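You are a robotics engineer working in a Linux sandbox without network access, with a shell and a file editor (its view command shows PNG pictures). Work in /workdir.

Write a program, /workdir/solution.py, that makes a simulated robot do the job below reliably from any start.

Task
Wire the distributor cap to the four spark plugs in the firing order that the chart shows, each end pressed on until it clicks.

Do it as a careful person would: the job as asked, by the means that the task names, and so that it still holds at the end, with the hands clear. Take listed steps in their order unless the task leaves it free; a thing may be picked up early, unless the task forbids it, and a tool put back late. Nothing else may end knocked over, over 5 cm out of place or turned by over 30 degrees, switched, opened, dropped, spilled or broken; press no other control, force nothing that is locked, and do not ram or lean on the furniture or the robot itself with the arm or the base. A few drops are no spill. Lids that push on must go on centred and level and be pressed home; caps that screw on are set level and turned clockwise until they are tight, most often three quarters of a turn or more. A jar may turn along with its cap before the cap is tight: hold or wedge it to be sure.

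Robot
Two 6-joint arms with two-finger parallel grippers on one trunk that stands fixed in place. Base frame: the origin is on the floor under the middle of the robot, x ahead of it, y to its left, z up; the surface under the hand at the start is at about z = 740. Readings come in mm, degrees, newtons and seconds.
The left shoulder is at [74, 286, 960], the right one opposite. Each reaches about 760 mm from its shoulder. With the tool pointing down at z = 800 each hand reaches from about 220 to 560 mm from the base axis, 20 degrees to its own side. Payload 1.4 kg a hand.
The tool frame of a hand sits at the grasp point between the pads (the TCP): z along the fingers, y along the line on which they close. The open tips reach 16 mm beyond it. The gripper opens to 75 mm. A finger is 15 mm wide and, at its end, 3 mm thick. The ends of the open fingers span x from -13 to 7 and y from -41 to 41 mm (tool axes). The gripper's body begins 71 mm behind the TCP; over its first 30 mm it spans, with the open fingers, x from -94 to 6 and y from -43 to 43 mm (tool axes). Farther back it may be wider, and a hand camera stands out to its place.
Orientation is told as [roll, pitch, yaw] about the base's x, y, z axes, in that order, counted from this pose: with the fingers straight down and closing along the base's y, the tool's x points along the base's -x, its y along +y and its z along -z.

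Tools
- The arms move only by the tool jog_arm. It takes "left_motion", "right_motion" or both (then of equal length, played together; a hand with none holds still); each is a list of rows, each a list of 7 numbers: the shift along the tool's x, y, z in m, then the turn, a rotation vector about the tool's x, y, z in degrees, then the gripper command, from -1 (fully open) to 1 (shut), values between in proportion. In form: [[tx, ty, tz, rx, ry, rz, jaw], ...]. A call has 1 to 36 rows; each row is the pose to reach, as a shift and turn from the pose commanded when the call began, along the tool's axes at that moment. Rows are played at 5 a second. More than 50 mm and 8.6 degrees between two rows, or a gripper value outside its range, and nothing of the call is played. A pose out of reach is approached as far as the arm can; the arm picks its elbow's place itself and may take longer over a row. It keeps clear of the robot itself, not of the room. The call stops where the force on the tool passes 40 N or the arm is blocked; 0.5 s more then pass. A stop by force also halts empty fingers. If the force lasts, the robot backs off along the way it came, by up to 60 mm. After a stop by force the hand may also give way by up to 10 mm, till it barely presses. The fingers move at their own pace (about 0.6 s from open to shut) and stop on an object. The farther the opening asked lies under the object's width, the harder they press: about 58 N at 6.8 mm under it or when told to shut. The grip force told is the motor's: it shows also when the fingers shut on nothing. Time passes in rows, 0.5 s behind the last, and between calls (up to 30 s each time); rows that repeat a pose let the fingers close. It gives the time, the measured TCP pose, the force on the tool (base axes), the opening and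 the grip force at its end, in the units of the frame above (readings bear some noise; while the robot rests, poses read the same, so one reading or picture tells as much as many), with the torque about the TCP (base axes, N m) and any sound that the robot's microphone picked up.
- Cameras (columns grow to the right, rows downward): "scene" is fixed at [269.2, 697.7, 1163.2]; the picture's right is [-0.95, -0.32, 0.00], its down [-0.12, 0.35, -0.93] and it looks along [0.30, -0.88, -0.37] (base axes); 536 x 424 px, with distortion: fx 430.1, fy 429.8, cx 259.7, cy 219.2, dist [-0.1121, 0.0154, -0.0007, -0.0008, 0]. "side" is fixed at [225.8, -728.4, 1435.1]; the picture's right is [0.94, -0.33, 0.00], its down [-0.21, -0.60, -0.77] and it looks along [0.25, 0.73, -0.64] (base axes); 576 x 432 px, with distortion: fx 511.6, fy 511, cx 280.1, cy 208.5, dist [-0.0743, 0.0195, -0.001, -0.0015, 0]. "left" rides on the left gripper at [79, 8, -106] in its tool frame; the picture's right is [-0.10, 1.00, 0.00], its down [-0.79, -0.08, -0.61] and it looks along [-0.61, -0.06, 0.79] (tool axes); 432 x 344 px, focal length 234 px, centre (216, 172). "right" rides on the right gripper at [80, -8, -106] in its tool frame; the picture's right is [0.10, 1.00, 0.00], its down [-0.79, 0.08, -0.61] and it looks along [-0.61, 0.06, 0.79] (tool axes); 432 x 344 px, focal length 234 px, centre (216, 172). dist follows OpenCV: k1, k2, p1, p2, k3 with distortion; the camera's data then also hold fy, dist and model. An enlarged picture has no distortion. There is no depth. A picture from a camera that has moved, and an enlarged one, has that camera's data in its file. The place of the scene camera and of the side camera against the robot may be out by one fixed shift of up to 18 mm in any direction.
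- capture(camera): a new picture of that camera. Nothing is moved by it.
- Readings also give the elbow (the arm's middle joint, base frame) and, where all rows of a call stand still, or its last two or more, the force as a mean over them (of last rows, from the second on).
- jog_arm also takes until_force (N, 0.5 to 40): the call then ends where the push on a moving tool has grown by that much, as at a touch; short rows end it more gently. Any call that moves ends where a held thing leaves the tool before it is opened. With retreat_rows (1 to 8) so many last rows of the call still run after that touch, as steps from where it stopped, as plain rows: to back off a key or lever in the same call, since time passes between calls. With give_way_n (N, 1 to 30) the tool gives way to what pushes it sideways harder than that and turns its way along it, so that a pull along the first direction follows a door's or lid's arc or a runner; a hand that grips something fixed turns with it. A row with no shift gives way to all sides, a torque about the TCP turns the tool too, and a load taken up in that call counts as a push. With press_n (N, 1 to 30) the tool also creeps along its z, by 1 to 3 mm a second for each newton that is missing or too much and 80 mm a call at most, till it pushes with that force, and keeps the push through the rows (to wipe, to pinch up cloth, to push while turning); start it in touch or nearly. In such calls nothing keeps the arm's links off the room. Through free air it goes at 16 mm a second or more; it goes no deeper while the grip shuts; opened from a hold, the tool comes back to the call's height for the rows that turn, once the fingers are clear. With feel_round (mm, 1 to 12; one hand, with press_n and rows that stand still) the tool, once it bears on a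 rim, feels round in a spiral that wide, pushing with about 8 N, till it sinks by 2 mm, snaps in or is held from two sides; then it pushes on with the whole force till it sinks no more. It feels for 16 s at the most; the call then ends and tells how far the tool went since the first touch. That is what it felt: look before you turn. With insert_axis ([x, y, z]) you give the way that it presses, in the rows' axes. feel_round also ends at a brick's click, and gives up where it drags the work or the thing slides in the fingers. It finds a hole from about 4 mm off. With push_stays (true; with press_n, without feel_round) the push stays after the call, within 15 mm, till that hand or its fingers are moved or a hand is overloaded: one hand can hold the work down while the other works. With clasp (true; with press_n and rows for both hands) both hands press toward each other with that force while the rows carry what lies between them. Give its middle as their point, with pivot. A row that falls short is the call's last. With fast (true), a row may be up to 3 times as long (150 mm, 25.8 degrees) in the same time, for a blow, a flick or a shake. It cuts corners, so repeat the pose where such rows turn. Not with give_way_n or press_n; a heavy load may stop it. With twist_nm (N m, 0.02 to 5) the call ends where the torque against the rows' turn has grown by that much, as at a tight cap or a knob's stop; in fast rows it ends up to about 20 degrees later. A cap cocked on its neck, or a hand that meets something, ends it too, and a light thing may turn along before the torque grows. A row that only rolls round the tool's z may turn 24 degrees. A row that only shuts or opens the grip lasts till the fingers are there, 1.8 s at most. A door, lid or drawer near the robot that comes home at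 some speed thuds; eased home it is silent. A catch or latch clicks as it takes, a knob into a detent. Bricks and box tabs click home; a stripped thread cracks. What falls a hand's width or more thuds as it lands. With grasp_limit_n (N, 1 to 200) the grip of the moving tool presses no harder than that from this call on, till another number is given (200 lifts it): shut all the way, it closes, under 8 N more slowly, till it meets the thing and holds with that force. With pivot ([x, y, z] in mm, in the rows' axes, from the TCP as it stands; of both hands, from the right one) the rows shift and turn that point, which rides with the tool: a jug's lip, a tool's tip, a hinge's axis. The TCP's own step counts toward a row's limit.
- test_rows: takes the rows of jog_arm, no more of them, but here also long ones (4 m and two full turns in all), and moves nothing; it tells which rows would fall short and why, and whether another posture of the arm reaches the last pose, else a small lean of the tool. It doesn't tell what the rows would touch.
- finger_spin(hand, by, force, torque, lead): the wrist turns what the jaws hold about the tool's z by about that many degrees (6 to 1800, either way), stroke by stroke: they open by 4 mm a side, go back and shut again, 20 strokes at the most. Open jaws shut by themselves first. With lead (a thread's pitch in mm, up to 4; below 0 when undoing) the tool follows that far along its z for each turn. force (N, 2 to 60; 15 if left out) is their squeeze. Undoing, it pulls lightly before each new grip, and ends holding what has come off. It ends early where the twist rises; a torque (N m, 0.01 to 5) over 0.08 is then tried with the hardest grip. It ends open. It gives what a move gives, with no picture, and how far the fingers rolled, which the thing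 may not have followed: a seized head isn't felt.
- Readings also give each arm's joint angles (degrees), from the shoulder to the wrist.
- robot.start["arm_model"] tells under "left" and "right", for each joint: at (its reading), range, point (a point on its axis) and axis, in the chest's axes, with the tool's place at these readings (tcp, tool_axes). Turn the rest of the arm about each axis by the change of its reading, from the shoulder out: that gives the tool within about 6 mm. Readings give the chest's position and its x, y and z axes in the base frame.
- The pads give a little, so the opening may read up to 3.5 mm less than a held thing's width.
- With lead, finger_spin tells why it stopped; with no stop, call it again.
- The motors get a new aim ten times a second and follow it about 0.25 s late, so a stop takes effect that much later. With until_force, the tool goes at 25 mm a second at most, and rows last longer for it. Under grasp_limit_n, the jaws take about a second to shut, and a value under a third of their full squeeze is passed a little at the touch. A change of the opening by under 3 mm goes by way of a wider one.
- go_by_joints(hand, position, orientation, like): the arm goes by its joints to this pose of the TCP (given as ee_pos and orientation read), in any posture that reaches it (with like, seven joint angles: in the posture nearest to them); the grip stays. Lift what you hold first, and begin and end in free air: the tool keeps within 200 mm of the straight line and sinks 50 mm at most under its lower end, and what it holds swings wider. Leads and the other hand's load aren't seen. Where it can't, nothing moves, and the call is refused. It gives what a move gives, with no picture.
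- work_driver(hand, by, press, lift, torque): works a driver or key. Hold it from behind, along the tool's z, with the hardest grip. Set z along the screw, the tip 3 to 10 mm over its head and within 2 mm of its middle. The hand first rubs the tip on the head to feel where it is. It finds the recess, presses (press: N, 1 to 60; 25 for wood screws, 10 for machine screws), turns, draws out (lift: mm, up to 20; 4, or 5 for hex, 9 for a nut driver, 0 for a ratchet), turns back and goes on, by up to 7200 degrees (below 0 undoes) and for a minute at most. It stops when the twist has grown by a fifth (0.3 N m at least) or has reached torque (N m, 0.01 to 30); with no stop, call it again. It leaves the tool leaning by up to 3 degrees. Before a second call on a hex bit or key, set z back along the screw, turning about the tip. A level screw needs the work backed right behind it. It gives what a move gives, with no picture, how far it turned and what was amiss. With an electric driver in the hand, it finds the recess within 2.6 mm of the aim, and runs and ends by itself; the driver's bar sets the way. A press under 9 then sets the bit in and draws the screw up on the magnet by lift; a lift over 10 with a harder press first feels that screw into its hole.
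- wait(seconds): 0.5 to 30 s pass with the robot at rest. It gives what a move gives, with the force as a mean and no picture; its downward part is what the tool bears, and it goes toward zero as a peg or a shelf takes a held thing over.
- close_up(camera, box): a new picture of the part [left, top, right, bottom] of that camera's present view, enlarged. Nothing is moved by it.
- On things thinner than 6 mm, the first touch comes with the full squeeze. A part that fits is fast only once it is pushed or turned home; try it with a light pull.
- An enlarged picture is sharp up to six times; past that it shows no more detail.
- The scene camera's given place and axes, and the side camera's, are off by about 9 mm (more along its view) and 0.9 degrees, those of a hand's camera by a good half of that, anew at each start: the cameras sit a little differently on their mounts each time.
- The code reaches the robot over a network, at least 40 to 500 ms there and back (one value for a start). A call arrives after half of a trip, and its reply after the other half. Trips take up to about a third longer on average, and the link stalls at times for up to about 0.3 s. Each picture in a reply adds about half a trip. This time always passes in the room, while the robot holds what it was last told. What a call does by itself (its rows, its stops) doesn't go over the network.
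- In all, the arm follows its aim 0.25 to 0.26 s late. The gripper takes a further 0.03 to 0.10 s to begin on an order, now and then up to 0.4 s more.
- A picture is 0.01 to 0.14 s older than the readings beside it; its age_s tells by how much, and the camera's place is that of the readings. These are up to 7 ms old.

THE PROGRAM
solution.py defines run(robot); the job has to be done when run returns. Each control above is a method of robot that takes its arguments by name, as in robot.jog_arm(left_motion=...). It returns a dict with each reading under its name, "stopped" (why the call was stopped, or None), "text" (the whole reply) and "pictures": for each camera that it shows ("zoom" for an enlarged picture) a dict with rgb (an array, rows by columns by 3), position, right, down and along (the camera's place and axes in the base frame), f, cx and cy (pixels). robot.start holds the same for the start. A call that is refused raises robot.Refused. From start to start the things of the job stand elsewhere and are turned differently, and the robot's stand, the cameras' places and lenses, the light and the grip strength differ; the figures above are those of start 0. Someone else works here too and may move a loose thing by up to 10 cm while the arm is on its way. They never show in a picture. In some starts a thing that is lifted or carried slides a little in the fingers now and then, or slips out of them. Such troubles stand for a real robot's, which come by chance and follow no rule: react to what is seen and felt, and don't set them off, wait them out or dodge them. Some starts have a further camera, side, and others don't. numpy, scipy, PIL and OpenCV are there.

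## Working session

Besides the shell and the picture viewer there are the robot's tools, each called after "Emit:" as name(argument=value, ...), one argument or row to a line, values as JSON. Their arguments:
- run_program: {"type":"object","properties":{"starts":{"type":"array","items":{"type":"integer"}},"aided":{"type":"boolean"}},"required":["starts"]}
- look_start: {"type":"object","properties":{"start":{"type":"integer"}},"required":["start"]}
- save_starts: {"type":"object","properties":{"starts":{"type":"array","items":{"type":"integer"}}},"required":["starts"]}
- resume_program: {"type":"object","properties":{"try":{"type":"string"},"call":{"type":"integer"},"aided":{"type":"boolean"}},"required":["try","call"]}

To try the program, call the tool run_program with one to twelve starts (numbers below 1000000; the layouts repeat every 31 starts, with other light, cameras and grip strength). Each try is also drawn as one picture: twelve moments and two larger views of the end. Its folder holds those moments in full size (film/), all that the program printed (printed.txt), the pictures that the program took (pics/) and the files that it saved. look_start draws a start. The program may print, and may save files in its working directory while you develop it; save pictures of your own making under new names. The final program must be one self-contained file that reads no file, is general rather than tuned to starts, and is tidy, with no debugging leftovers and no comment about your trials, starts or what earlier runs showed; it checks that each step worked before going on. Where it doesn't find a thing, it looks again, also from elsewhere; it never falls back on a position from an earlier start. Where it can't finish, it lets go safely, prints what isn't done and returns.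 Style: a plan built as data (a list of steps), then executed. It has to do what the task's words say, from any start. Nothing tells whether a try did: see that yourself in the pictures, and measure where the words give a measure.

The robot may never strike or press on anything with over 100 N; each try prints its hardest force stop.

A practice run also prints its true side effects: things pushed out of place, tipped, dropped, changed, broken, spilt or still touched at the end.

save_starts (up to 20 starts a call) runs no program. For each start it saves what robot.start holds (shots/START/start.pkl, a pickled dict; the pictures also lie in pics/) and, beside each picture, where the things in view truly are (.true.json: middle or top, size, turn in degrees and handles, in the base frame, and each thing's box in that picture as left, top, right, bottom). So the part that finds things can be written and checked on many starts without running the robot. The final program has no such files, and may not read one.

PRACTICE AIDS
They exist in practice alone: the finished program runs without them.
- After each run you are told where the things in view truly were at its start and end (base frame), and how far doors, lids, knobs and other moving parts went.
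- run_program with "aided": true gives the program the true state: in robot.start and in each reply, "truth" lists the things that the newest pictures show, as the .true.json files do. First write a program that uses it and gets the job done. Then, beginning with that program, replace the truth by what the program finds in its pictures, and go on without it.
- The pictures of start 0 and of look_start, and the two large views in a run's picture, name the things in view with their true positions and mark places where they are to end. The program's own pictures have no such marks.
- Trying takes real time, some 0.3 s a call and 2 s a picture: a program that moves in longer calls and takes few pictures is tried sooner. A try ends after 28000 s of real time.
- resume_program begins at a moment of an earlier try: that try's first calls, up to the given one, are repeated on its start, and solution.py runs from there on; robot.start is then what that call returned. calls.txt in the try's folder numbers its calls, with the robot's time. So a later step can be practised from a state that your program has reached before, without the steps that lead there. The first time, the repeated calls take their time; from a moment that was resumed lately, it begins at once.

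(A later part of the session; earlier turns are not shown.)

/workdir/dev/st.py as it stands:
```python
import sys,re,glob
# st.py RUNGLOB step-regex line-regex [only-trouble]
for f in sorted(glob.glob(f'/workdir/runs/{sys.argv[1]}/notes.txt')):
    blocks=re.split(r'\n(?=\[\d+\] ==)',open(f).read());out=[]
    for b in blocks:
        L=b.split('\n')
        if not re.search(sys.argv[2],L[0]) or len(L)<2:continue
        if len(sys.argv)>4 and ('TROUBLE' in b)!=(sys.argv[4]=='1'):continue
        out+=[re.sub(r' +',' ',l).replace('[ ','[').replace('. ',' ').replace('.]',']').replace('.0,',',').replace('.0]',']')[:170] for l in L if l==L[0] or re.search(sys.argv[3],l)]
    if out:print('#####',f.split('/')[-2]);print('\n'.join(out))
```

View /workdir/view/a.png

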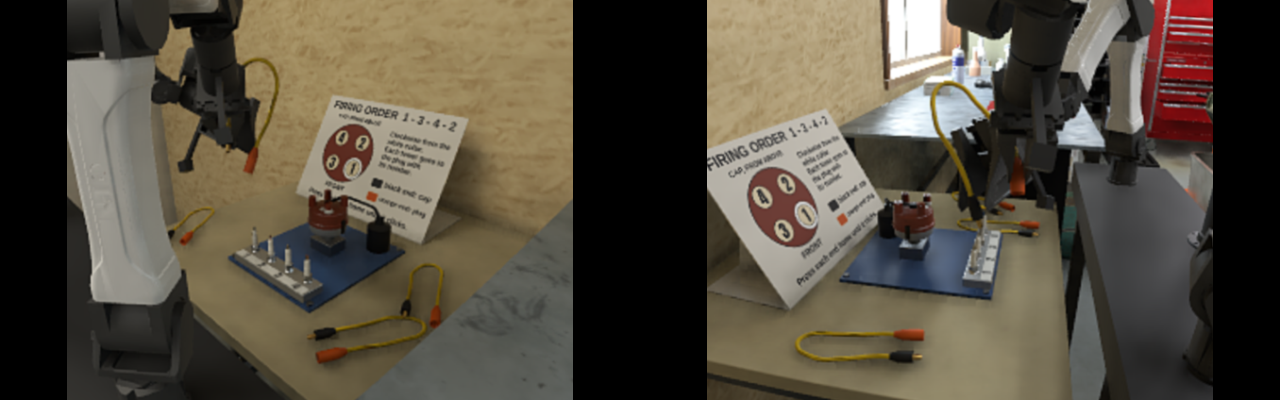

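```bash
cd /workdir; python3 dev/st.py '017_start[28]' share 'expect|tri|locate|shut|width|!!|TROUBLE' | cut -c1-150 | head -60; python3 dev/st.py '017_start12' 'share .3' 'expect|tri|locate|shut|width|!!' | head -8;  python3 dev/st.py '017_start21' 'share .3' 'expect|tri|locate|shut|width|!!' | head -5
```

```text
##### 017_start2
[34] == share (1,) t 40.0
[35] expect [410.3 152 950.3] [0.19, -0.33, 0.93] true [('b', [421, 150, 952], 20), ('o', [354, 195, 1021], 41)]
[36] locate find_hanging_end 0.84 step [-1.9 -12.9 3.1 0.2 7.9 -0 ] at [429.9 155.3 948.4] axis [0.22, -0.2, 0.95]
[36] locate find_hanging_end 0.14 step [0.3 8 -3.4 -1.8 -1.5 -0 ] at [412.3 224.9 1052.1] axis [-0.45, 0.56, 0.7]
[37] locate find_hanging_end 0.89 step [3.7 -3.5 -3.2 1.2 1.8 0 ] at [411.4 147.6 948.4] axis [0.03, -0.02, 1]
[37] locate find_hanging_end 0.24 step [1.6 1.2 -0 -2 -2.7 0 ] at [386.7 156.4 1000.1] axis [-0.34, -0.48, 0.81]
[37] tri [415.8 140.2 948.2] [0.15, -0.27, 0.95] tilt 18 miss 11.5
[40] locate look_closely 1.0 step [-12.5 -3.3 -0.4 -2.5 5 -0 ] at [406.7 148.7 951.6] axis [0.23, -0.31, 0.92]
[43] locate look_closely 0.97 step [-0.6 -1.6 -0.9 -0.8 0.1 -0 ] at [404.8 148.7 951.1] axis [0.25, -0.31, 0.92]
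[45] shut right black middle in tool [-1.4 -0.3 -1.5]
[46] width 15.4 slant 64
[49] expect [363.9 23.2 944 ] [0.19, 0.32, 0.93] true [('b', [353, -39, 1013], 36), ('o', [352, 5, 983], 16)]
[50] locate find_hanging_end 0.85 step [8.9 8 3.9 -1.7 -3.3 0 ] at [354.7 -1.3 981.4] axis [-0.18, 0.43, 0.88]
[51] locate find_hanging_end 0.81 step [-22.5 1.7 5 0 -1.4 -0 ] at [347.4 -2.9 983.5] axis [0.12, 0.41, 0.9]
[51] locate find_hanging_end 0.31 step [1.1 0.8 -2.2 1 0 -0 ] at [392 69.2 848.6] axis [0.41, -0.56, 0.72]
[51] tri [350.3 2.6 981.1] [0.05, 0.26, 0.96] tilt 15 miss 4.1
[52] expect [335.5 -6.7 990.2] [-0.06, 0.25, 0.97] true [('b', [353, -45, 1022], 35), ('o', [333, -5, 992], 16)]
[53] locate find_hanging_end 0.44 step [5.1 0 3.5 -4.7 2.5 0 ] at [384.2 -86.2 1020.8] axis [0.31, -0.35, 0.88]
[54] locate find_hanging_end 0.92 step [-22.4 0.8 3.6 -1.4 -2.8 0 ] at [335.6 -7.6 990 ] axis [-0.04, 0.41, 0.91]
[54] locate find_hanging_end 0.36 step [2 3.1 -5.4 2.6 3.8 0 ] at [386.4 16.9 894.7] axis [0.18, -0.67, 0.72]
[54] tri [337.9 -10.8 1002.1] [-0.05, 0.29, 0.96] tilt 17 miss 39.7
[55] expect [402.2 -55.7 1003.9] [-0.2, 0.12, 0.97] true [('b', [353, -46, 1006], 33), ('o', [312, -35, 978], 16)]
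[56] locate find_hanging_end 0.39 step [0.4 -1.2 1.4 1.2 4 -0 ] at [276.6 -72.9 964.1] axis [-0.21, 0.11, 0.97]
[57] locate find_hanging_end 0.94 step [0.5 -8.2 0.8 5.3 -2.3 0 ] at [315.6 -41.9 979 ] axis [-0.15, 0.03, 0.99]
[57] TROUBLE share (1,) the hanging orange end was not seen
[58] == share (1,) t 69.1
[59] expect [365.6 21.1 949.4] [0.19, 0.32, 0.93] true [('b', [356, -43, 1017], 36), ('o', [353, 2, 988], 16)]
[60] locate find_hanging_end 0.88 step [-11.6 -5.3 -2.2 -0.7 0.1 0 ] at [354.1 -6.9 987.3] axis [-0.18, 0.49, 0.85]
[61] locate find_hanging_end 0.73 step [-36.7 4.2 4 -1.1 -2.2 -0 ] at [354.7 1.2 985.1] axis [0.1, 0.41, 0.91]
[61] locate find_hanging_end 0.35 step [1.1 1.3 -1.3 -1.4 -1.2 0 ] at [391.7 68.2 852.9] axis [0.44, -0.52, 0.73]
[61] tri [351.5 -4.5 987 ] [0.05, 0.31, 0.95] tilt 18 miss 4.1
[62] expect [332.7 -11.6 988.3] [-0.09, 0.3, 0.95] true [('b', [350, -44, 1019], 35), ('o', [329, -5, 989], 17)]
[63] locate find_hanging_end 0.33 step [-0 -0.1 0.2 -2.4 -1.3 0 ] at [376.5 -85.1 1021.1] axis [0.23, -0.33, 0.92]
[64] locate find_hanging_end 0.84 step [-3.8 16.1 9.7 7.5 -2 0 ] at [330.5 -9.3 988.1] axis [-0.07, 0.16, 0.98]
[64] locate find_hanging_end 0.2 step [-0.8 3.4 -3.1 1.4 -3.2 0 ] at [386.5 13.5 901.2] axis [0.19, -0.57, 0.8]
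[64] TROUBLE share (1,) the hanging orange end was not seen
[65] == share (1,) t 79.0
[66] expect [365.2 21 953.2] [0.19, 0.32, 0.93] true [('b', [356, -42, 1020], 35), ('o', [351, 1, 991], 16)]
[67] locate find_hanging_end 0.91 step [10.3 8.7 5.9 -0.7 -1.5 -0 ] at [351.9 -6.6 990.6] axis [-0.17, 0.47, 0.87]
[68] locate find_hanging_end 0.8 step [-37.5 4.8 3.1 -1.5 -3.2 0 ] at [353.8 -0.4 988.7] axis [0.09, 0.39, 0.92]
[68] locate find_hanging_end 0.29 step [1.7 1.8 -2.6 0 -1.4 -0 ] at [392.1 67.5 853.7] axis [0.42, -0.54, 0.73]
[68] tri [350.9 -5.7 990.5] [0.04, 0.3, 0.95] tilt 17 miss 3.5
[69] expect [333.7 -13.6 992.1] [-0.09, 0.3, 0.95] true [('b', [352, -44, 1022], 35), ('o', [330, -5, 992], 16)]
[70] locate find_hanging_end 0.37 step [3 -0.8 4.3 -2.3 -2.3 -0 ] at [380.5 -91.1 1025.9] axis [0.22, -0.32, 0.92]
[71] locate find_hanging_end 0.89 step [-3.5 13.9 8 7.8 -1.8 0 ] at [331.6 -9 990.6] axis [-0.08, 0.16, 0.98]
[71] TROUBLE share (1,) the hanging orange end was not seen
[72] == share (1,) t 86.9
[73] expect [366 21.4 953.1] [0.19, 0.32, 0.93] true [('b', [357, -43, 1020], 35), ('o', [352, 1, 991], 16)]
[74] locate find_hanging_end 0.77 step [3.8 34.3 -0.5 0.2 4 -0 ] at [361.7 -13.3 993.1] axis [0.13, 0.2, 0.97]
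[75] locate find_hanging_end 0.78 step [-15.5 1.4 5 -1.2 -2.6 0 ] at [354 -0.9 989.2] axis [0.1, 0.4, 0.91]
[75] tri [352.1 -4.4 991.7] [0.04, 0.28, 0.96] tilt 17 miss 4.8
[76] expect [334.4 -11.2 990.7] [-0.08, 0.28, 0.96] true [('b', [352, -44, 1020], 35), ('o', [331, -5, 990], 16)]
[77] locate find_hanging_end 0.34 step [-1.8 -1.1 0.1 -2.8 -0.2 -0 ] at [376.1 -86.2 1017.5] axis [0.24, -0.34, 0.91]
[78] locate find_hanging_end 0.86 step [-40.6 3.3 3.6 -1.2 -3.1 -0 ] at [332.8 -7 987.9] axis [-0.05, 0.4, 0.91]
[78] locate find_hanging_end 0.23 step [0.9 0.9 -1.6 -0.3 1.6 0 ] at [385 10.1 901.4] axis [0.24, -0.62, 0.75]
[78] TROUBLE share (1,) the hanging orange end was not seen
[79] == share (1,) t 94.5
[80] expect [364.1 21 952.2] [0.18, 0.32, 0.93] true [('b', [355, -43, 1019], 35), ('o', [350, 0, 990], 16)]
[81] locate find_hanging_end 0.89 step [1.2 13.8 0.4 -1.7 4.4 0 ] at [352 -7 989.3] axis [0.11, 0.22, 0.97]
##### 017_start12
[105] == share (3,) t 122.4
[106] expect [367.6 128.8 954.8] [0.19, -0.31, 0.93] true [('b', [353, 191, 1024], 38), ('o', [319, 157, 949], 33)]
[107] locate find_hanging_end 0.78 step [-11.1 -24.7 -4.6 0.8 -3 -0 ] at [315.2 152.1 947 ] axis [0.59, -0.03, 0.81]
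[108] locate find_hanging_end 0.94 step [5.6 -9.4 -6.4 1.8 1.7 0 ] at [409.4 38.3 834.8] axis [0.03, -0.03, 1]
[108] locate find_hanging_end 0.81 step [-12.4 8.7 5.6 3.3 -3.3 0 ] at [333.1 142.1 941.1] axis [0.34, -0.23, 0.91]
[108] tri [321.1 164 947.1] [0.41, -0.39, 0.82] tilt 35 miss 15.8
[111] locate look_closely 0.23 step [-6.9 -4.6 1.7 0.2 -1.8 -0 ] at [314.5 163.8 952.3] axis [0.39, -0.38, 0.84]
##### 017_start21
[151] == share (3,) t 203.9
[152] expect [321.9 -34.3 960.8] [0.17, 0.32, 0.93] true [('b', [340, -65, 961], 29), ('o', [309, -102, 1022], 39)]
[153] locate find_hanging_end 0.51 step [10.7 0.6 2.5 2.4 1.2 -0 ] at [466.9 -144.8 884.4] axis [0.17, -0.4, 0.9]
[154] locate find_hanging_end 0.59 step [-5.3 1.1 3.3 0.2 0.7 0 ] at [511.9 -180 860.9] axis [0.52, 0.08, 0.85]
```

```bash
cd /workdir; ls; wc -l dev/src/*.py; cat dev/src/a_head.py dev/src/b_vision.py
```

```text
dev
pics
runs
shots
solution.py
start0
view
  107 dev/src/a_head.py
  247 dev/src/b_vision.py
  196 dev/src/c_models.py
  240 dev/src/d_robot.py
  162 dev/src/e_plan.py
  351 dev/src/f_job.py
 1303 total
"""Wires a distributor cap to four spark plugs, with both hands and by the hands' cameras.

One hand lifts a lead by one end and the other takes the hanging end. Both carry the lead over
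the board, and each lines its end up with its post and presses until the end is heard to snap.
Lengths are in mm, angles in degrees and forces in newtons; poses are 4 x 4 matrices.
"""
from collections import namedtuple

import cv2
import numpy as np
from scipy.spatial.transform import Rotation

X_AXIS, Y_AXIS, UP = np.eye(3)
HANDS = ("left", "right")
OTHER = {"left": "right", "right": "left"}
SIDE = {"left": 1, "right": -1}
TABLE = 740.0


class Trouble(Exception):
    """A step did not work."""


# ---------------------------------------------------------------- geometry

def length(v):
    return np.linalg.norm(v, axis=-1)


def unit(v):
    return np.asarray(v, float) / np.maximum(length(v), 1e-9)[..., None]


def dot(a, b):
    return (a * b).sum(-1)


def turn(axis, degrees):
    """Rotation matrices about an axis."""
    vectors = np.nan_to_num(np.radians(np.asarray(degrees, float))[..., None] * axis)
    return Rotation.from_rotvec(vectors.reshape(-1, 3)).as_matrix().reshape(vectors.shape + (3,))


def angle_between(a, b):
    return np.degrees(np.arccos(np.clip(dot(unit(a), unit(b)), -1, 1)))


def angle_about(axis, a, b):
    """The signed angle from a to b, seen along an axis."""
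    return np.degrees(np.arctan2(dot(axis, np.cross(a, b)), dot(a, b) - dot(a, axis) * dot(b, axis)))


def heading(v):
    return angle_about(UP, X_AXIS, v)


def frame(rotation=np.eye(3), origin=(0, 0, 0)):
    pose = np.zeros(np.broadcast_shapes(np.shape(rotation)[:-2], np.shape(origin)[:-1]) + (4, 4))
    pose[..., :3, :3], pose[..., :3, 3], pose[..., 3, 3] = rotation, origin, 1
    return pose


def shift(by):
    return frame(origin=by)


def inverse(pose):
    return np.linalg.inv(pose)


def rotate(pose, vectors):
    return (pose[..., :3, :3] @ np.asarray(vectors, float)[..., None])[..., 0]


def place(pose, points):
    return rotate(pose, points) + pose[..., :3, 3]


def nudge(step):
    """Pose of a step: three shifts, then a rotation vector."""
    return frame(turn(step[3:], 1), step[:3])


def step_of(pose):
    return np.r_[pose[:3, 3], np.degrees(Rotation.from_matrix(pose[:3, :3]).as_rotvec())]


def squared_up(columns):
    u, _, v = np.linalg.svd(np.array(columns, float).T)
    return u @ v


def tool_pose(position, pitch=0, yaw=0, roll=0):
    """Tool pose in the robot's own terms; a negative pitch points the fingers ahead."""
    return frame(turn(UP, yaw) @ turn(Y_AXIS, pitch) @ turn(X_AXIS, roll) @ np.diag([-1.0, 1, -1]), position)


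def grid(*axes):
    return np.stack(np.meshgrid(*axes, indexing="ij"), -1).reshape(-1, len(axes)).astype(float)


def ramp(x, low, high):
    return np.clip((x - low) / (high - low), 0, 1)


def scatter_of(*sigmas):
    return np.diag(np.square(np.array(sigmas, float)))
# ---------------------------------------------------------------- pictures and shapes

def likeness(rgb, colour):
    """How well each pixel matches a named colour, from 0 to 1."""
    r, g, b = (rgb[..., k] + 3 for k in range(3))
    top, low = np.maximum(np.maximum(r, g), b), np.minimum(np.minimum(r, g), b)
    purity, hue = (top - low) / top, (g - b) / np.maximum(r - b, 1)
    if colour == "red":
        return ramp(r / g, 1.35, 1.7) * ramp(hue, 0.3, 0.2) * ramp(r, 14, 24)
    if colour == "orange":
        return ramp(r / g, 1.4, 1.7) * ramp(hue, 0.12, 0.2) * ramp(purity, 0.65, 0.77) * ramp(r, 25, 40)
    if colour == "orange shade":
        return np.maximum(likeness(rgb, "orange"), ramp(top, 60, 40))
    if colour == "yellow":
        return ramp(r / g, 1.55, 1.4) * ramp(g / b, 2.0, 2.7) * ramp(r, 12, 22)
    if colour == "blue":
        return ramp(b / r, 1.3, 1.8) * ramp(b, 18, 30)
    if colour == "white":
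        return ramp(purity, 0.28, 0.16) * ramp(top, 60, 90)
    if colour == "black":
        return ramp(top, 85, 60) * ramp(top - low, 26, 14)
    if colour == "grey":
        return ramp(top, 130, 95) * ramp(purity, 0.4, 0.25)
    if colour == "brass":
        return ramp(r / b, 1.3, 1.7)
    return np.ones_like(r)


def white_balance(rgb):
    """Gains that give the table, which fills much of the picture, its known colour."""
    r, g, b = (rgb[..., k] + 1.0 for k in range(3))
    table = (r > 60) & (r / g > 0.93) & (r / g < 1.3) & (g / b > 1.15) & (g / b < 1.6)
    return np.array([128, 117, 88]) / np.median(rgb[table], 0) if table.mean() > 0.05 else np.ones(3)


class View:
    """A picture with its lens; `pose` takes camera axes to the world."""

    def __init__(self, picture, pose=None, balance=1.0):
        self.rgb = cv2.GaussianBlur(picture["rgb"].astype(np.float32) * np.float32(balance), (0, 0), 0.7)
        self.size = np.array(self.rgb.shape[1::-1])
        self.focal = np.array([picture["f"], picture.get("fy", picture["f"])])
        self.centre = np.array([picture["cx"], picture["cy"]]) - 0.5
        self.dist = np.array(picture.get("dist", np.zeros(5)), float)
        told = frame(squared_up([picture[k] for k in ("right", "down", "along")]), picture["position"])
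        self.pose = told if pose is None else pose

    def project(self, points):
        local = (points - self.pose[:3, 3]) @ self.pose[:3, :3]
        flat = local[..., :2] / np.maximum(local[..., 2:], 1e-3)
        r2 = np.minimum((flat ** 2).sum(-1, keepdims=True), 2)
        return flat * (1 + self.dist[0] * r2 + self.dist[1] * r2 ** 2) * self.focal + self.centre

    def rays(self, pixels):
        flat = seen = (np.asarray(pixels, float) - self.centre) / self.focal
        for _ in range(4 if self.dist.any() else 0):
            r2 = (flat ** 2).sum(-1, keepdims=True)
            flat = seen / (1 + self.dist[0] * r2 + self.dist[1] * r2 ** 2)
        return np.concatenate([flat, np.ones_like(flat[..., :1])], -1) @ self.pose[:3, :3].T

    def shows(self, pixels, margin=0):
        return ((pixels >= margin) & (pixels <= self.size - 1 - margin)).all(-1)

    def colours(self, pixels):
        table = np.clip(pixels, -9, 9999).astype(np.float32).reshape(-1, pixels.shape[-2], 2)
        found = cv2.remap(self.rgb, table, None, cv2.INTER_LINEAR, borderMode=cv2.BORDER_REPLICATE)
        return found.reshape(pixels.shape[:-1] + (3,))

    def read(self, image, pixels):
        """The values of an image of this view's size at pixels; zero outside."""
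        column, row = np.moveaxis(np.clip(pixels + 0.5, 0, self.size - 1).astype(int), -1, 0)
        return image[row, column] * self.shows(pixels)

    def edge_profile(self, pixels, normals, colours, reach):
        """Along each normal, pixel by pixel, how much it looks like the border of that colour."""
        steps = np.arange(-reach - 4, reach + 5)
        line = pixels[:, None] + steps[:, None] * normals[:, None]
        rgb = self.colours(line)
        tone = rgb ** 0.75
        slope = np.linalg.norm(tone[:, 2:] - tone[:, :-2], axis=-1)
        match = np.zeros(rgb.shape[:2])
        for colour in set(colours):
            match[colours == colour] = likeness(rgb[colours == colour], colour)
        inner = np.maximum(match[:, 2:-6], match[:, 1:-7])
        outer = np.minimum(match[:, 6:-2], match[:, 7:-1])
        cable = likeness(rgb, "yellow")
        cable[(colours == "brass") | (colours == "yellow")] = 0
        clear = 1 - np.maximum(cable[:, 2:-6], cable[:, 6:-2])
        before, here, after = slope[:, 2:-4], slope[:, 3:-3], slope[:, 4:-2]
        peak = (here >= before) & (here > after) & self.shows(line[:, 4:-4], 2)
        score = peak * ramp(here, 0.7, 2.5) * (here / (here + 3)) * inner * (1 - 0.6 * outer) * clear
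        exact = steps[4:-4] + 0.5 * (after - before) / np.maximum(2 * here - before - after, 1e-3)
        return score, exact


class Shape:
    """A rigid body made of upright cone sections and boxes, each of one colour.

    A piece whose colour begins with a dash hides what is behind it, but its own outline is not used.
    """

    def __init__(self, turned, boxes=()):
        cones = [(colour, (x, y, z0, z1, r0, r1)) for colour, (x, y), profile in turned
                 for (z0, r0), (z1, r1) in zip(profile, profile[1:]) if z1 > z0]
        self.cones = np.array([c for _, c in cones], float).reshape(-1, 6)
        self.boxes = np.array([b for _, *b in boxes], float).reshape(-1, 2, 3)
        names = [c for c, _ in cones] + [b[0] for b in boxes] + ["-none"]
        self.colours = np.array([name.lstrip("-") for name in names])
        self.outlined = self.colours == names
        self.paints = np.array([colour.split()[0] for colour in self.colours])

    def hit(self, eye, rays):
        """Index of the piece that each ray meets first, or -1."""
        x, y, z0, z1, r0, r1 = self.cones.T
        dx, dy, dz = (rays[:, k:k + 1] + 1e-9 for k in range(3))
        ox, oy, taper = eye[0] - x, eye[1] - y, (r1 - r0) / (z1 - z0)
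        radius = r0 + taper * (eye[2] - z0)
        a = dx ** 2 + dy ** 2 - (taper * dz) ** 2
        b = ox * dx + oy * dy - radius * taper * dz
        root = b ** 2 - a * (ox ** 2 + oy ** 2 - radius ** 2)
        t = (-b - np.sqrt(np.maximum(root, 0))) / a
        z = eye[2] + t * dz
        depth = np.where((root > 0) & (t > 0) & (z > z0) & (z < z1), t, np.inf)
        for level, r in ((z0, r0), (z1, r1)):
            t = (level - eye[2]) / dz
            depth = np.minimum(depth, np.where((t > 0) & (np.hypot(ox + t * dx, oy + t * dy) < r), t, np.inf))
        t = (self.boxes - eye) / (rays[:, None, None] + 1e-9)
        enter, leave = t.min(2).max(-1), t.max(2).min(-1)
        depth = np.c_[depth, np.where((enter < leave) & (enter > 0), enter, np.inf)]
        return np.where(np.isfinite(depth.min(1)), depth.argmin(1), -1)

    def curves(self, eye, gap):
        """Points, tangents and pieces of all curves that may show as an outline from `eye`."""
        found = []

        def line(piece, a, b):
            count = int(np.linalg.norm(b - a) / (gap * np.linalg.norm((a + b) / 2 - eye)) + 0.5)
            along = (np.arange(count)[:, None] + 0.5) / max(count, 1)
            found.append((a + along * (b - a), np.tile(unit(b - a), (count, 1)), np.full(count, piece)))

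        for piece, (x, y, z0, z1, r0, r1) in enumerate(self.cones):
            for z, r in ((z0, r0), (z1, r1)):
                count = int(2 * np.pi * r / (gap * np.linalg.norm(eye - (x, y, z)))) + 1
                angle = np.arange(count) * 2 * np.pi / count
                cos, sin, zero = np.cos(angle), np.sin(angle), np.zeros(count)
                found.append((np.c_[x + r * cos, y + r * sin, z + zero], np.c_[-sin, cos, zero], np.full(count, piece)))
            graze = (r0 + (r1 - r0) * (eye[2] - z0) / (z1 - z0)) / np.hypot(eye[0] - x, eye[1] - y)
            for side in (-1, 1) if abs(graze) < 1 else ():
                angle = np.arctan2(eye[1] - y, eye[0] - x) + side * np.arccos(graze)
                out = np.array([np.cos(angle), np.sin(angle), 0])
                line(piece, (x, y, z0) + r0 * out, (x, y, z1) + r1 * out)
        for piece, box in enumerate(self.boxes, len(self.cones)):
            for corner in np.ndindex(2, 2, 2):
                for axis in np.flatnonzero(np.array(corner) == 0):
                    line(piece, box[corner, (0, 1, 2)], box[corner + (np.arange(3) == axis), (0, 1, 2)])
        return [np.concatenate(part) for part in zip(*found)]

    def outline(self, view, pose, spacing=5):
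        """Visible outline points in the shape's frame, their outward picture normals and colours."""
        back = inverse(pose)
        eye = place(back, view.pose[:3, 3])
        points, tangents, pieces = self.curves(eye, spacing / view.focal[0])
        pixels = view.project(place(pose, points))
        along = view.project(place(pose, points + 0.2 * tangents)) - pixels
        scale = 0.2 * view.focal[0] / np.linalg.norm(points - eye, axis=1)
        keep = view.shows(pixels, 3) & (np.linalg.norm(along, axis=1) > 0.3 * scale)
        keep &= self.outlined[pieces]
        points, pieces, pixels = points[keep], pieces[keep], pixels[keep]
        normals = unit(along[keep]) @ np.array([[0, 1], [-1, 0]])
        one, other = (self.hit(eye, view.rays(pixels + s * normals) @ back[:3, :3].T) for s in (-0.3, 0.3))
        inward = (one == pieces) & (self.paints[other] != self.paints[pieces])
        outward = (other == pieces) & (self.paints[one] != self.paints[pieces])
        on_cable = self.colours[np.where(inward, other, one)] == "yellow"
        normals[inward == on_cable] *= -1
        keep = inward | outward
        return points[keep], normals[keep], np.where(on_cable, "yellow", self.colours[pieces])[keep]


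def match_edges(view, world, normals, colours, reach):
    """For outline points, the offset in pixels to the likeliest edge and how much it counts."""
    score, exact = view.edge_profile(view.project(world), normals, colours, reach)
    best = (score * np.exp(-0.5 * (exact / (0.8 * reach)) ** 2)).argmax(1)
    rows = np.arange(len(best))
    return exact[rows, best], ramp(score[rows, best], 0.05, 0.4)


def fit(shape, moved, views, scatter, reaches, step=np.zeros(6)):
    """Fits a shape's outline to views. `moved(step)` is its pose, `scatter` the prior covariance of the step.

    Returns the step, its covariance and the share of the outline that lies on edges.
    """
    prior = np.linalg.inv(scatter)
    for reach in reaches:
        terms = []
        for view in views:
            points, normals, colours = shape.outline(view, moved(step))
            if len(points):
                world = place(moved(step), points)
                offset, weight = match_edges(view, world, normals, colours, reach)
                terms.append((view, points, normals, (view.project(world) * normals).sum(1) + offset, weight))
        if not terms:
            return step, scatter, 0.0
        found = np.concatenate([t[4] for t in terms])

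        def misses(by):
            at = moved(by)
            return np.concatenate([(v.project(place(at, p)) * n).sum(1) - goal for v, p, n, goal, _ in terms])

        for width in (0.5, 0.35, 0.25, 0.2):
            miss = misses(step)
            slopes = np.array([(misses(step + 0.01 * e) - miss) / 0.01 for e in np.eye(6)]).T
            noise = max(0.6, width * reach)
            weight = found / (1 + (miss / noise) ** 2) ** 2 / (2 * noise) ** 2
            certainty = slopes.T @ (slopes * weight[:, None]) + prior
            step = step - np.linalg.solve(certainty, slopes.T @ (weight * miss) + prior @ step)
    return step, np.linalg.inv(certainty), (found * (np.abs(misses(step)) < 1.2)).mean()


def search(shape, moved, views, scatter, blurs):
    """Rough placing of a shape: random steps, narrowed to those whose outline parts the colours best."""
    chance = np.random.default_rng(0)
    mean, spread, prior = np.zeros(6), 1.7 * scatter, np.linalg.inv(scatter)
    maps = [{c: likeness(view.rgb, c) for c in set(shape.colours) - {"other", "metal", "none"}} for view in views]
    for blur in blurs:
        trials = chance.multivariate_normal(mean, spread, 800)
        score, count = np.zeros(len(trials)), 1
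        for view, likes in zip(views, maps):
            points, normals, colours = shape.outline(view, moved(mean), 7)
            pixels = view.project(place(moved(mean), points))
            slopes = np.array([view.project(place(moved(mean + 0.1 * e), points)) - pixels for e in np.eye(6)]) / 0.1
            at = pixels + np.tensordot(trials - mean, slopes, 1)
            for colour, like in likes.items():
                own = colours == colour
                if own.any():
                    soft = cv2.GaussianBlur(like, (0, 0), 0.6 * blur)
                    inner, outer = (cv2.remap(soft, (at[:, own] + s * normals[own]).astype(np.float32), None,
                                              cv2.INTER_LINEAR, borderMode=cv2.BORDER_REPLICATE) for s in (-blur, blur))
                    score, count = score + (inner - outer).sum(1), count + own.sum()
        best = trials[np.argsort(0.002 * (trials @ prior * trials).sum(1) - score / count)[:40]]
        mean, spread = best.mean(0), 1.5 * np.cov(best.T) + 0.0004 * scatter
    return mean


def stepping(pose, pivot):
    """The poses that `pose` takes when steps are made in the axes of `pivot`."""
    rest = inverse(pivot) @ pose
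    return lambda step: pivot @ nudge(step) @ rest
```

```bash
cd /workdir; cat dev/src/c_models.py
```

```text
# ---------------------------------------------------------------- the things of the job

class Fingers:
    """The outline of the open fingers as their own hand's camera sees it."""

    colours = np.array(["grey"])
    line = np.array([[-43.5, 37.5, -43.6], [-26.0, 37.5, -16.3], [-11.4, 37.5, 5.6], [2.6, 37.5, 16.0],
                     [6.0, 40.2, 16.0], [9.0, 40.1, 5.0], [6.6, 44.1, -8.0], [9.4, 45.7, -22.0],
                     [8.5, 52.8, -36.0], [8.6, 58.5, -50.0]])

    def outline(self, view, pose, spacing=3):
        points, normals = [], []
        for side in (1, -1):
            line = self.line * [1, side, 1]
            pixels = view.project(place(pose, line))
            for a, b, u, v in zip(line, line[1:], pixels, pixels[1:]):
                count = max(1, int(length(v - u) / spacing))
                points.append(a + (np.arange(count)[:, None] + 0.5) / count * (b - a))
                normals.append(np.tile(side * unit(v - u) @ np.array([[0, -1], [1, 0]]), (count, 1)))
        points = np.concatenate(points)
        return points, np.concatenate(normals), np.repeat(self.colours, len(points))


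# A lead end's frame has its origin at the open tip and z toward the cable. Profiles are (z, radius).
KINDS = ("black", "orange")
MIDDLE = np.array([0, 0, 23.0])
PIN = ("brass", [(0, 2.4), (2, 3.75), (12.75, 3.75)])
CABLE = [("yellow", [(46, 3.5), (53, 3.5)]), ("-yellow", [(53, 3.5), (62, 3.5)])]
END_PARTS = {"black": [PIN, ("black", [(12.75, 8.35), (34.3, 8.35), (47, 4.85)]), *CABLE],
             "orange": [("orange", [(0, 8.8), (31.4, 8.8), (46, 4.75)]), *CABLE]}
# Between the fingers an end's flanks are hidden, and its top lies in their shadow.
HELD_PARTS = {
    "black": [PIN, ("black", [(12.75, 8.35), (13.5, 8.35)]), ("-black", [(13.5, 8.35), (34.3, 8.35), (39, 7.05)]),
              ("black", [(39, 7.05), (47, 4.85)]), *CABLE],
    "orange": [("orange", [(0, 8.8), (11, 8.8)]), ("-orange", [(11, 8.8), (31.4, 8.8), (36, 7.52)]),
               ("orange shade", [(36, 7.52), (46, 4.75)]), *CABLE]}
ENDS, HELD_ENDS = ({kind: Shape([(colour, (0, 0), profile) for colour, profile in parts[kind]]) for kind in KINDS}
                   for parts in (END_PARTS, HELD_PARTS))
# Places (sideways, along) that are on an end, beside it and on its cable.
PROBES = {
    "black": (np.r_[grid((-5, 0, 5), (17, 23, 30)), grid((0,), (37, 42))],
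              np.r_[grid((-13, 13), (17, 25, 33)), grid((-8, 8), (6,)), grid((-10, 10), (43,)), grid((0,), (53,))],
              grid((0,), (53, 60, 68))),
    "orange": (np.r_[grid((-5.5, 0, 5.5), (4, 12, 20, 28)), grid((0,), (35, 41))],
               np.r_[grid((-13, 13), (4, 14, 24)), grid((-5, 0, 5), (-7,)), grid((-10, 10), (42,)), grid((0,), (53,))],
               grid((0,), (53, 60, 68)))}

# The board's frame has its origin on the table under the cap, x away from the plugs and y to the left.
# As the chart shows, the towers follow the firing order clockwise from the white collar.
FIRING_ORDER = (1, 3, 4, 2)
TOWERS = dict(zip(FIRING_ORDER, [(-23.0, -23.0), (-23.0, 23.0), (23.0, 23.0), (23.0, -23.0)]))
PLUGS = {number: (-135.2, 130.0 - 52 * number) for number in FIRING_ORDER}
POSTS = {"black": TOWERS, "orange": PLUGS}
POST_TOP = {"black": 130.6, "orange": 80.0}
SEATED_DEPTH = {"black": 12.4, "orange": 20.5}
BOARD_PARTS = (
    [("red", (0, 0), [(74.7, 42.65), (82, 42.65), (85, 40.2), (104, 39.4), (107.5, 36.1), (108.1, 35)]),
     ("white", TOWERS[1], [(110.3, 9.28), (118.1, 9.28)]),
     ("-other", (0, 0), [(34, 13), (50, 13), (60, 40), (74.7, 40)]),
     ("-other", (0, 0), [(108, 7), (118, 7)]),
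     ("black", (81, -75), [(6, 25.3), (60.5, 25.3)])]
    + [("red", at, [(106.1, 8.15), (POST_TOP["black"], 7.2)]) for at in TOWERS.values()]
    + [part for at in PLUGS.values() for part in (
        ("-other", at, [(24.2, 9.5), (39.6, 9)]),
        ("white", at, [(39.6, 5.76), (70, 4.96), (71.8, 4.4)]),
        ("metal", at, [(71.8, 2.55), (POST_TOP["orange"], 2.55)]))])
BOARD_BOXES = [("blue", (-174.8, -124.6, 0), (115, 124.6, 6)), ("-other", (-170, -106, 6), (-120, 106, 24.2)),
               ("-other", (-26, -26, 6), (26, 26, 34)), ("white", (-170.9, -103.7, 24.2), (-150.1, 103.7, 24.3))]
# What the hands keep clear of: table, plate, rail, plugs, cap, coil, chart and the bench at the right.
SOLIDS = [((-400, -500, -500), (500, 500, -10)), ((-175, -125, 0), (115, 125, 6)), ((-171, -106, 0), (-120, 106, 25)),
          ((-145, -88, 0), (-125, 88, 80)), ((-38, -38, 0), (38, 38, 125)), ((55, -101, 0), (107, -10, 140)),
          ((130, -170, 0), (400, 260, 280)), ((-500, -900, 90), (500, -385, 145))]
ARCH_HEIGHT = 265


def post_top(cylinder, kind):
    return np.r_[POSTS[kind][cylinder], POST_TOP[kind]]


def board_shape(wired):
    """The board with the ends of these cylinders' leads on their posts."""
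    return Shape(BOARD_PARTS + [
        ("-other", POSTS[kind][cylinder], [(z + POST_TOP[kind] - SEATED_DEPTH[kind], r) for z, r in profile])
        for cylinder in wired for kind in KINDS for _, profile in END_PARTS[kind]], BOARD_BOXES)


def board_score(view, poses):
    """How well a view shows the board's colours at each of several poses."""
    ring = np.array([[-186, -137, 0], [127, -137, 0], [127, 137, 0], [-186, 137, 0], [-186, -137, 0]])
    probes = [("blue", grid(range(-110, 110, 20), range(-110, 111, 20), (6,)), 1.0),
              ("blue", np.concatenate([np.linspace(a, b, 14) for a, b in zip(ring, ring[1:])]), -1.0),
              ("white", np.linspace((-158, -95, 23), (-158, 95, 23), 12), 0.4),
              ("red", grid((-22, 0, 22), (-22, 0, 22), (92, 102)), 0.5)]
    return sum(weight * view.read(cv2.GaussianBlur(likeness(view.rgb, colour), (0, 0), 1.5),
                                  view.project(place(poses[:, None], points))).mean(1)
               for colour, points, weight in probes)


def find_board(views):
    """The board's rough x, y and yaw on the table, and how well the views bear it out."""
    best = np.array([500.0, -80, 0])
    for spans, gaps in (((200, 260, 32), (20, 20, 8)), ((20, 20, 8), (5, 5, 2))):
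        trials = best + grid(*[range(-span, span + 1, gap) for span, gap in zip(spans, gaps)])
        poses = frame(turn(UP, trials[:, 2]), trials * [1, 1, 0] + TABLE * UP)
        scores = sum(board_score(view, poses) for view in views) / len(views)
        best = trials[scores.argmax()]
    return best, scores.max()


Found = namedtuple("Found", "end doubt support")


def end_pose(middle, axis, facing=None):
    """The frame of an end; its x axis comes as near to `facing` as it can, by default to straight down."""
    facing = 0.01 * X_AXIS - UP if facing is None else facing
    across = unit(np.cross(axis, facing))
    axis = np.broadcast_to(axis, across.shape)
    return frame(np.stack([np.cross(across, axis), across, axis], -1), middle - MIDDLE[2] * axis)


def spot(view, kind, depths, axes):
    """Rough poses of what looks like ends of one kind in a view. `depths(rays)` and `axes` are what is tried."""
    boot, cable = likeness(view.rgb, kind), likeness(view.rgb, "yellow")
    near_cable = cv2.distanceTransform((cable < 0.5).astype(np.uint8), cv2.DIST_L2, 3) < 0.2 * view.focal[0]
    pixels = np.argwhere((cv2.erode(boot, np.ones((3, 3))) > 0.4) & near_cable)[:, ::-1]
    pixels = pixels[(pixels % int(1 + np.sqrt(len(pixels) / 2500)) == 0).all(1)]
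    rays, cable = view.rays(pixels), cv2.dilate(cable, np.ones((3, 3)))
    middles = (view.pose[:3, 3] + rays[:, None] * depths(rays)[..., None]).reshape(-1, 3)
    at, scores = view.project(middles), []
    for axis in axes:
        across = unit(np.cross(axis, middles - view.pose[:3, 3]))
        spans = np.stack([view.project(middles + across) - at, view.project(middles + axis) - at], 1)
        on, beside, behind = (view.read(image, at[:, None] + (probes - MIDDLE[1:]) @ spans).mean(1)
                              for image, probes in zip((boot, boot, cable), PROBES[kind]))
        scores.append(on ** 2 * (1 - beside) ** 2 * (0.2 + 0.8 * behind))
    scores, choice, found = np.max(scores, 0), np.argmax(scores, 0), []
    while len(scores) and scores.max() > 0.4:
        best = scores.argmax()
        found.append(end_pose(middles[best], axes[choice[best]]))
        for spot_at in view.project(place(found[-1], grid((0,), (0,), (8, 23, 38)))):
            scores[length(at - spot_at) < 15 * view.focal[0] / length(middles[best] - view.pose[:3, 3])] = 0
    return found


def spot_lying(view, kind):
    def depths(rays):
        return (TABLE + 9 - view.pose[2, 3]) / np.minimum(rays[:, 2:], -0.2)

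    return spot(view, kind, depths, turn(UP, np.arange(0, 360, 10)) @ X_AXIS)


def spot_hanging(view, kind, near):
    depth = place(inverse(view.pose), near)[2] * np.array([0.68, 0.78, 0.89, 1, 1.12, 1.26, 1.42])
    axes = np.concatenate([turn(view.pose[:3, 2], np.arange(-50, 51, 10)) @ turn(view.pose[:3, 0], lean) @ UP
                           for lean in (-25, 0, 25)])
    return spot(view, kind, lambda rays: depth, axes)


def doubt_of(end, view, across, depth, tilt):
    """The covariance of an end's pose, in its own axes, with more doubt along the line of sight."""
    sight = np.r_[unit(place(inverse(end), view.pose[:3, 3]) - MIDDLE), 0, 0, 0]
    return scatter_of(across, across, across, tilt, tilt, 0.01) + depth ** 2 * np.outer(sight, sight)


def locate(shape, views, guess, doubt):
    """Fits an end near a guess; returns its pose, the doubt that is left and the share of its outline that was seen."""
    moved = stepping(guess, guess @ shift(MIDDLE))
    size = views[0].focal[0] / length(place(guess, MIDDLE) - views[0].pose[:3, 3])
    blur = np.clip(size * np.sqrt(np.linalg.eigvalsh(doubt[:3, :3])[1]), 4, 16)
    step = search(shape, moved, views[:1], doubt, np.r_[np.geomspace(blur, 2, 7), 2])
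    step, left, support = fit(shape, moved, views[:1], doubt, (4, 3, 2), step)
    if len(views) > 1:
        step, left, support = fit(shape, moved, views, doubt, (8, 6, 4, 3, 2, 2), step)
    return Found(moved(step), left, support)


def triangulate(eye, end, other_eye, other_end):
    """One pose from two fits of an end by different cameras, and by how much they disagree."""
    middle, other_middle = place(end, MIDDLE), place(other_end, MIDDLE)
    ray, other_ray = unit(middle - eye), unit(other_middle - other_eye)
    along = np.linalg.lstsq(np.c_[ray, -other_ray], other_middle - middle, rcond=None)[0]
    miss = length(middle + along[0] * ray - other_middle - along[1] * other_ray) + length(along) / 3
    normals = unit(np.cross([ray, other_ray], [end[:3, 2], other_end[:3, 2]]))
    axis = np.linalg.solve(normals.T @ normals + 0.01 * np.eye(3), end[:3, 2] + other_end[:3, 2])
    return end_pose(middle + along[0] * ray, unit(axis)), miss


def room_beside(view, end):
    """How far to its left and right a finger can come down beside a lying end."""
    taken = np.max([likeness(view.rgb, colour) for colour in ("black", "orange", "yellow")], 0)
    offsets, found = np.arange(12, 46), []
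    for side in (1, -1):
        probes = place(end, grid((2,), side * offsets, range(10, 40, 5)))
        blocked = view.read(taken, view.project(probes)).reshape(len(offsets), -1).mean(1) > 0.3
        found.append(np.clip((9 + np.r_[offsets[blocked], 60][0]) / 2 - 2, 10.5, 25))
    return found
```

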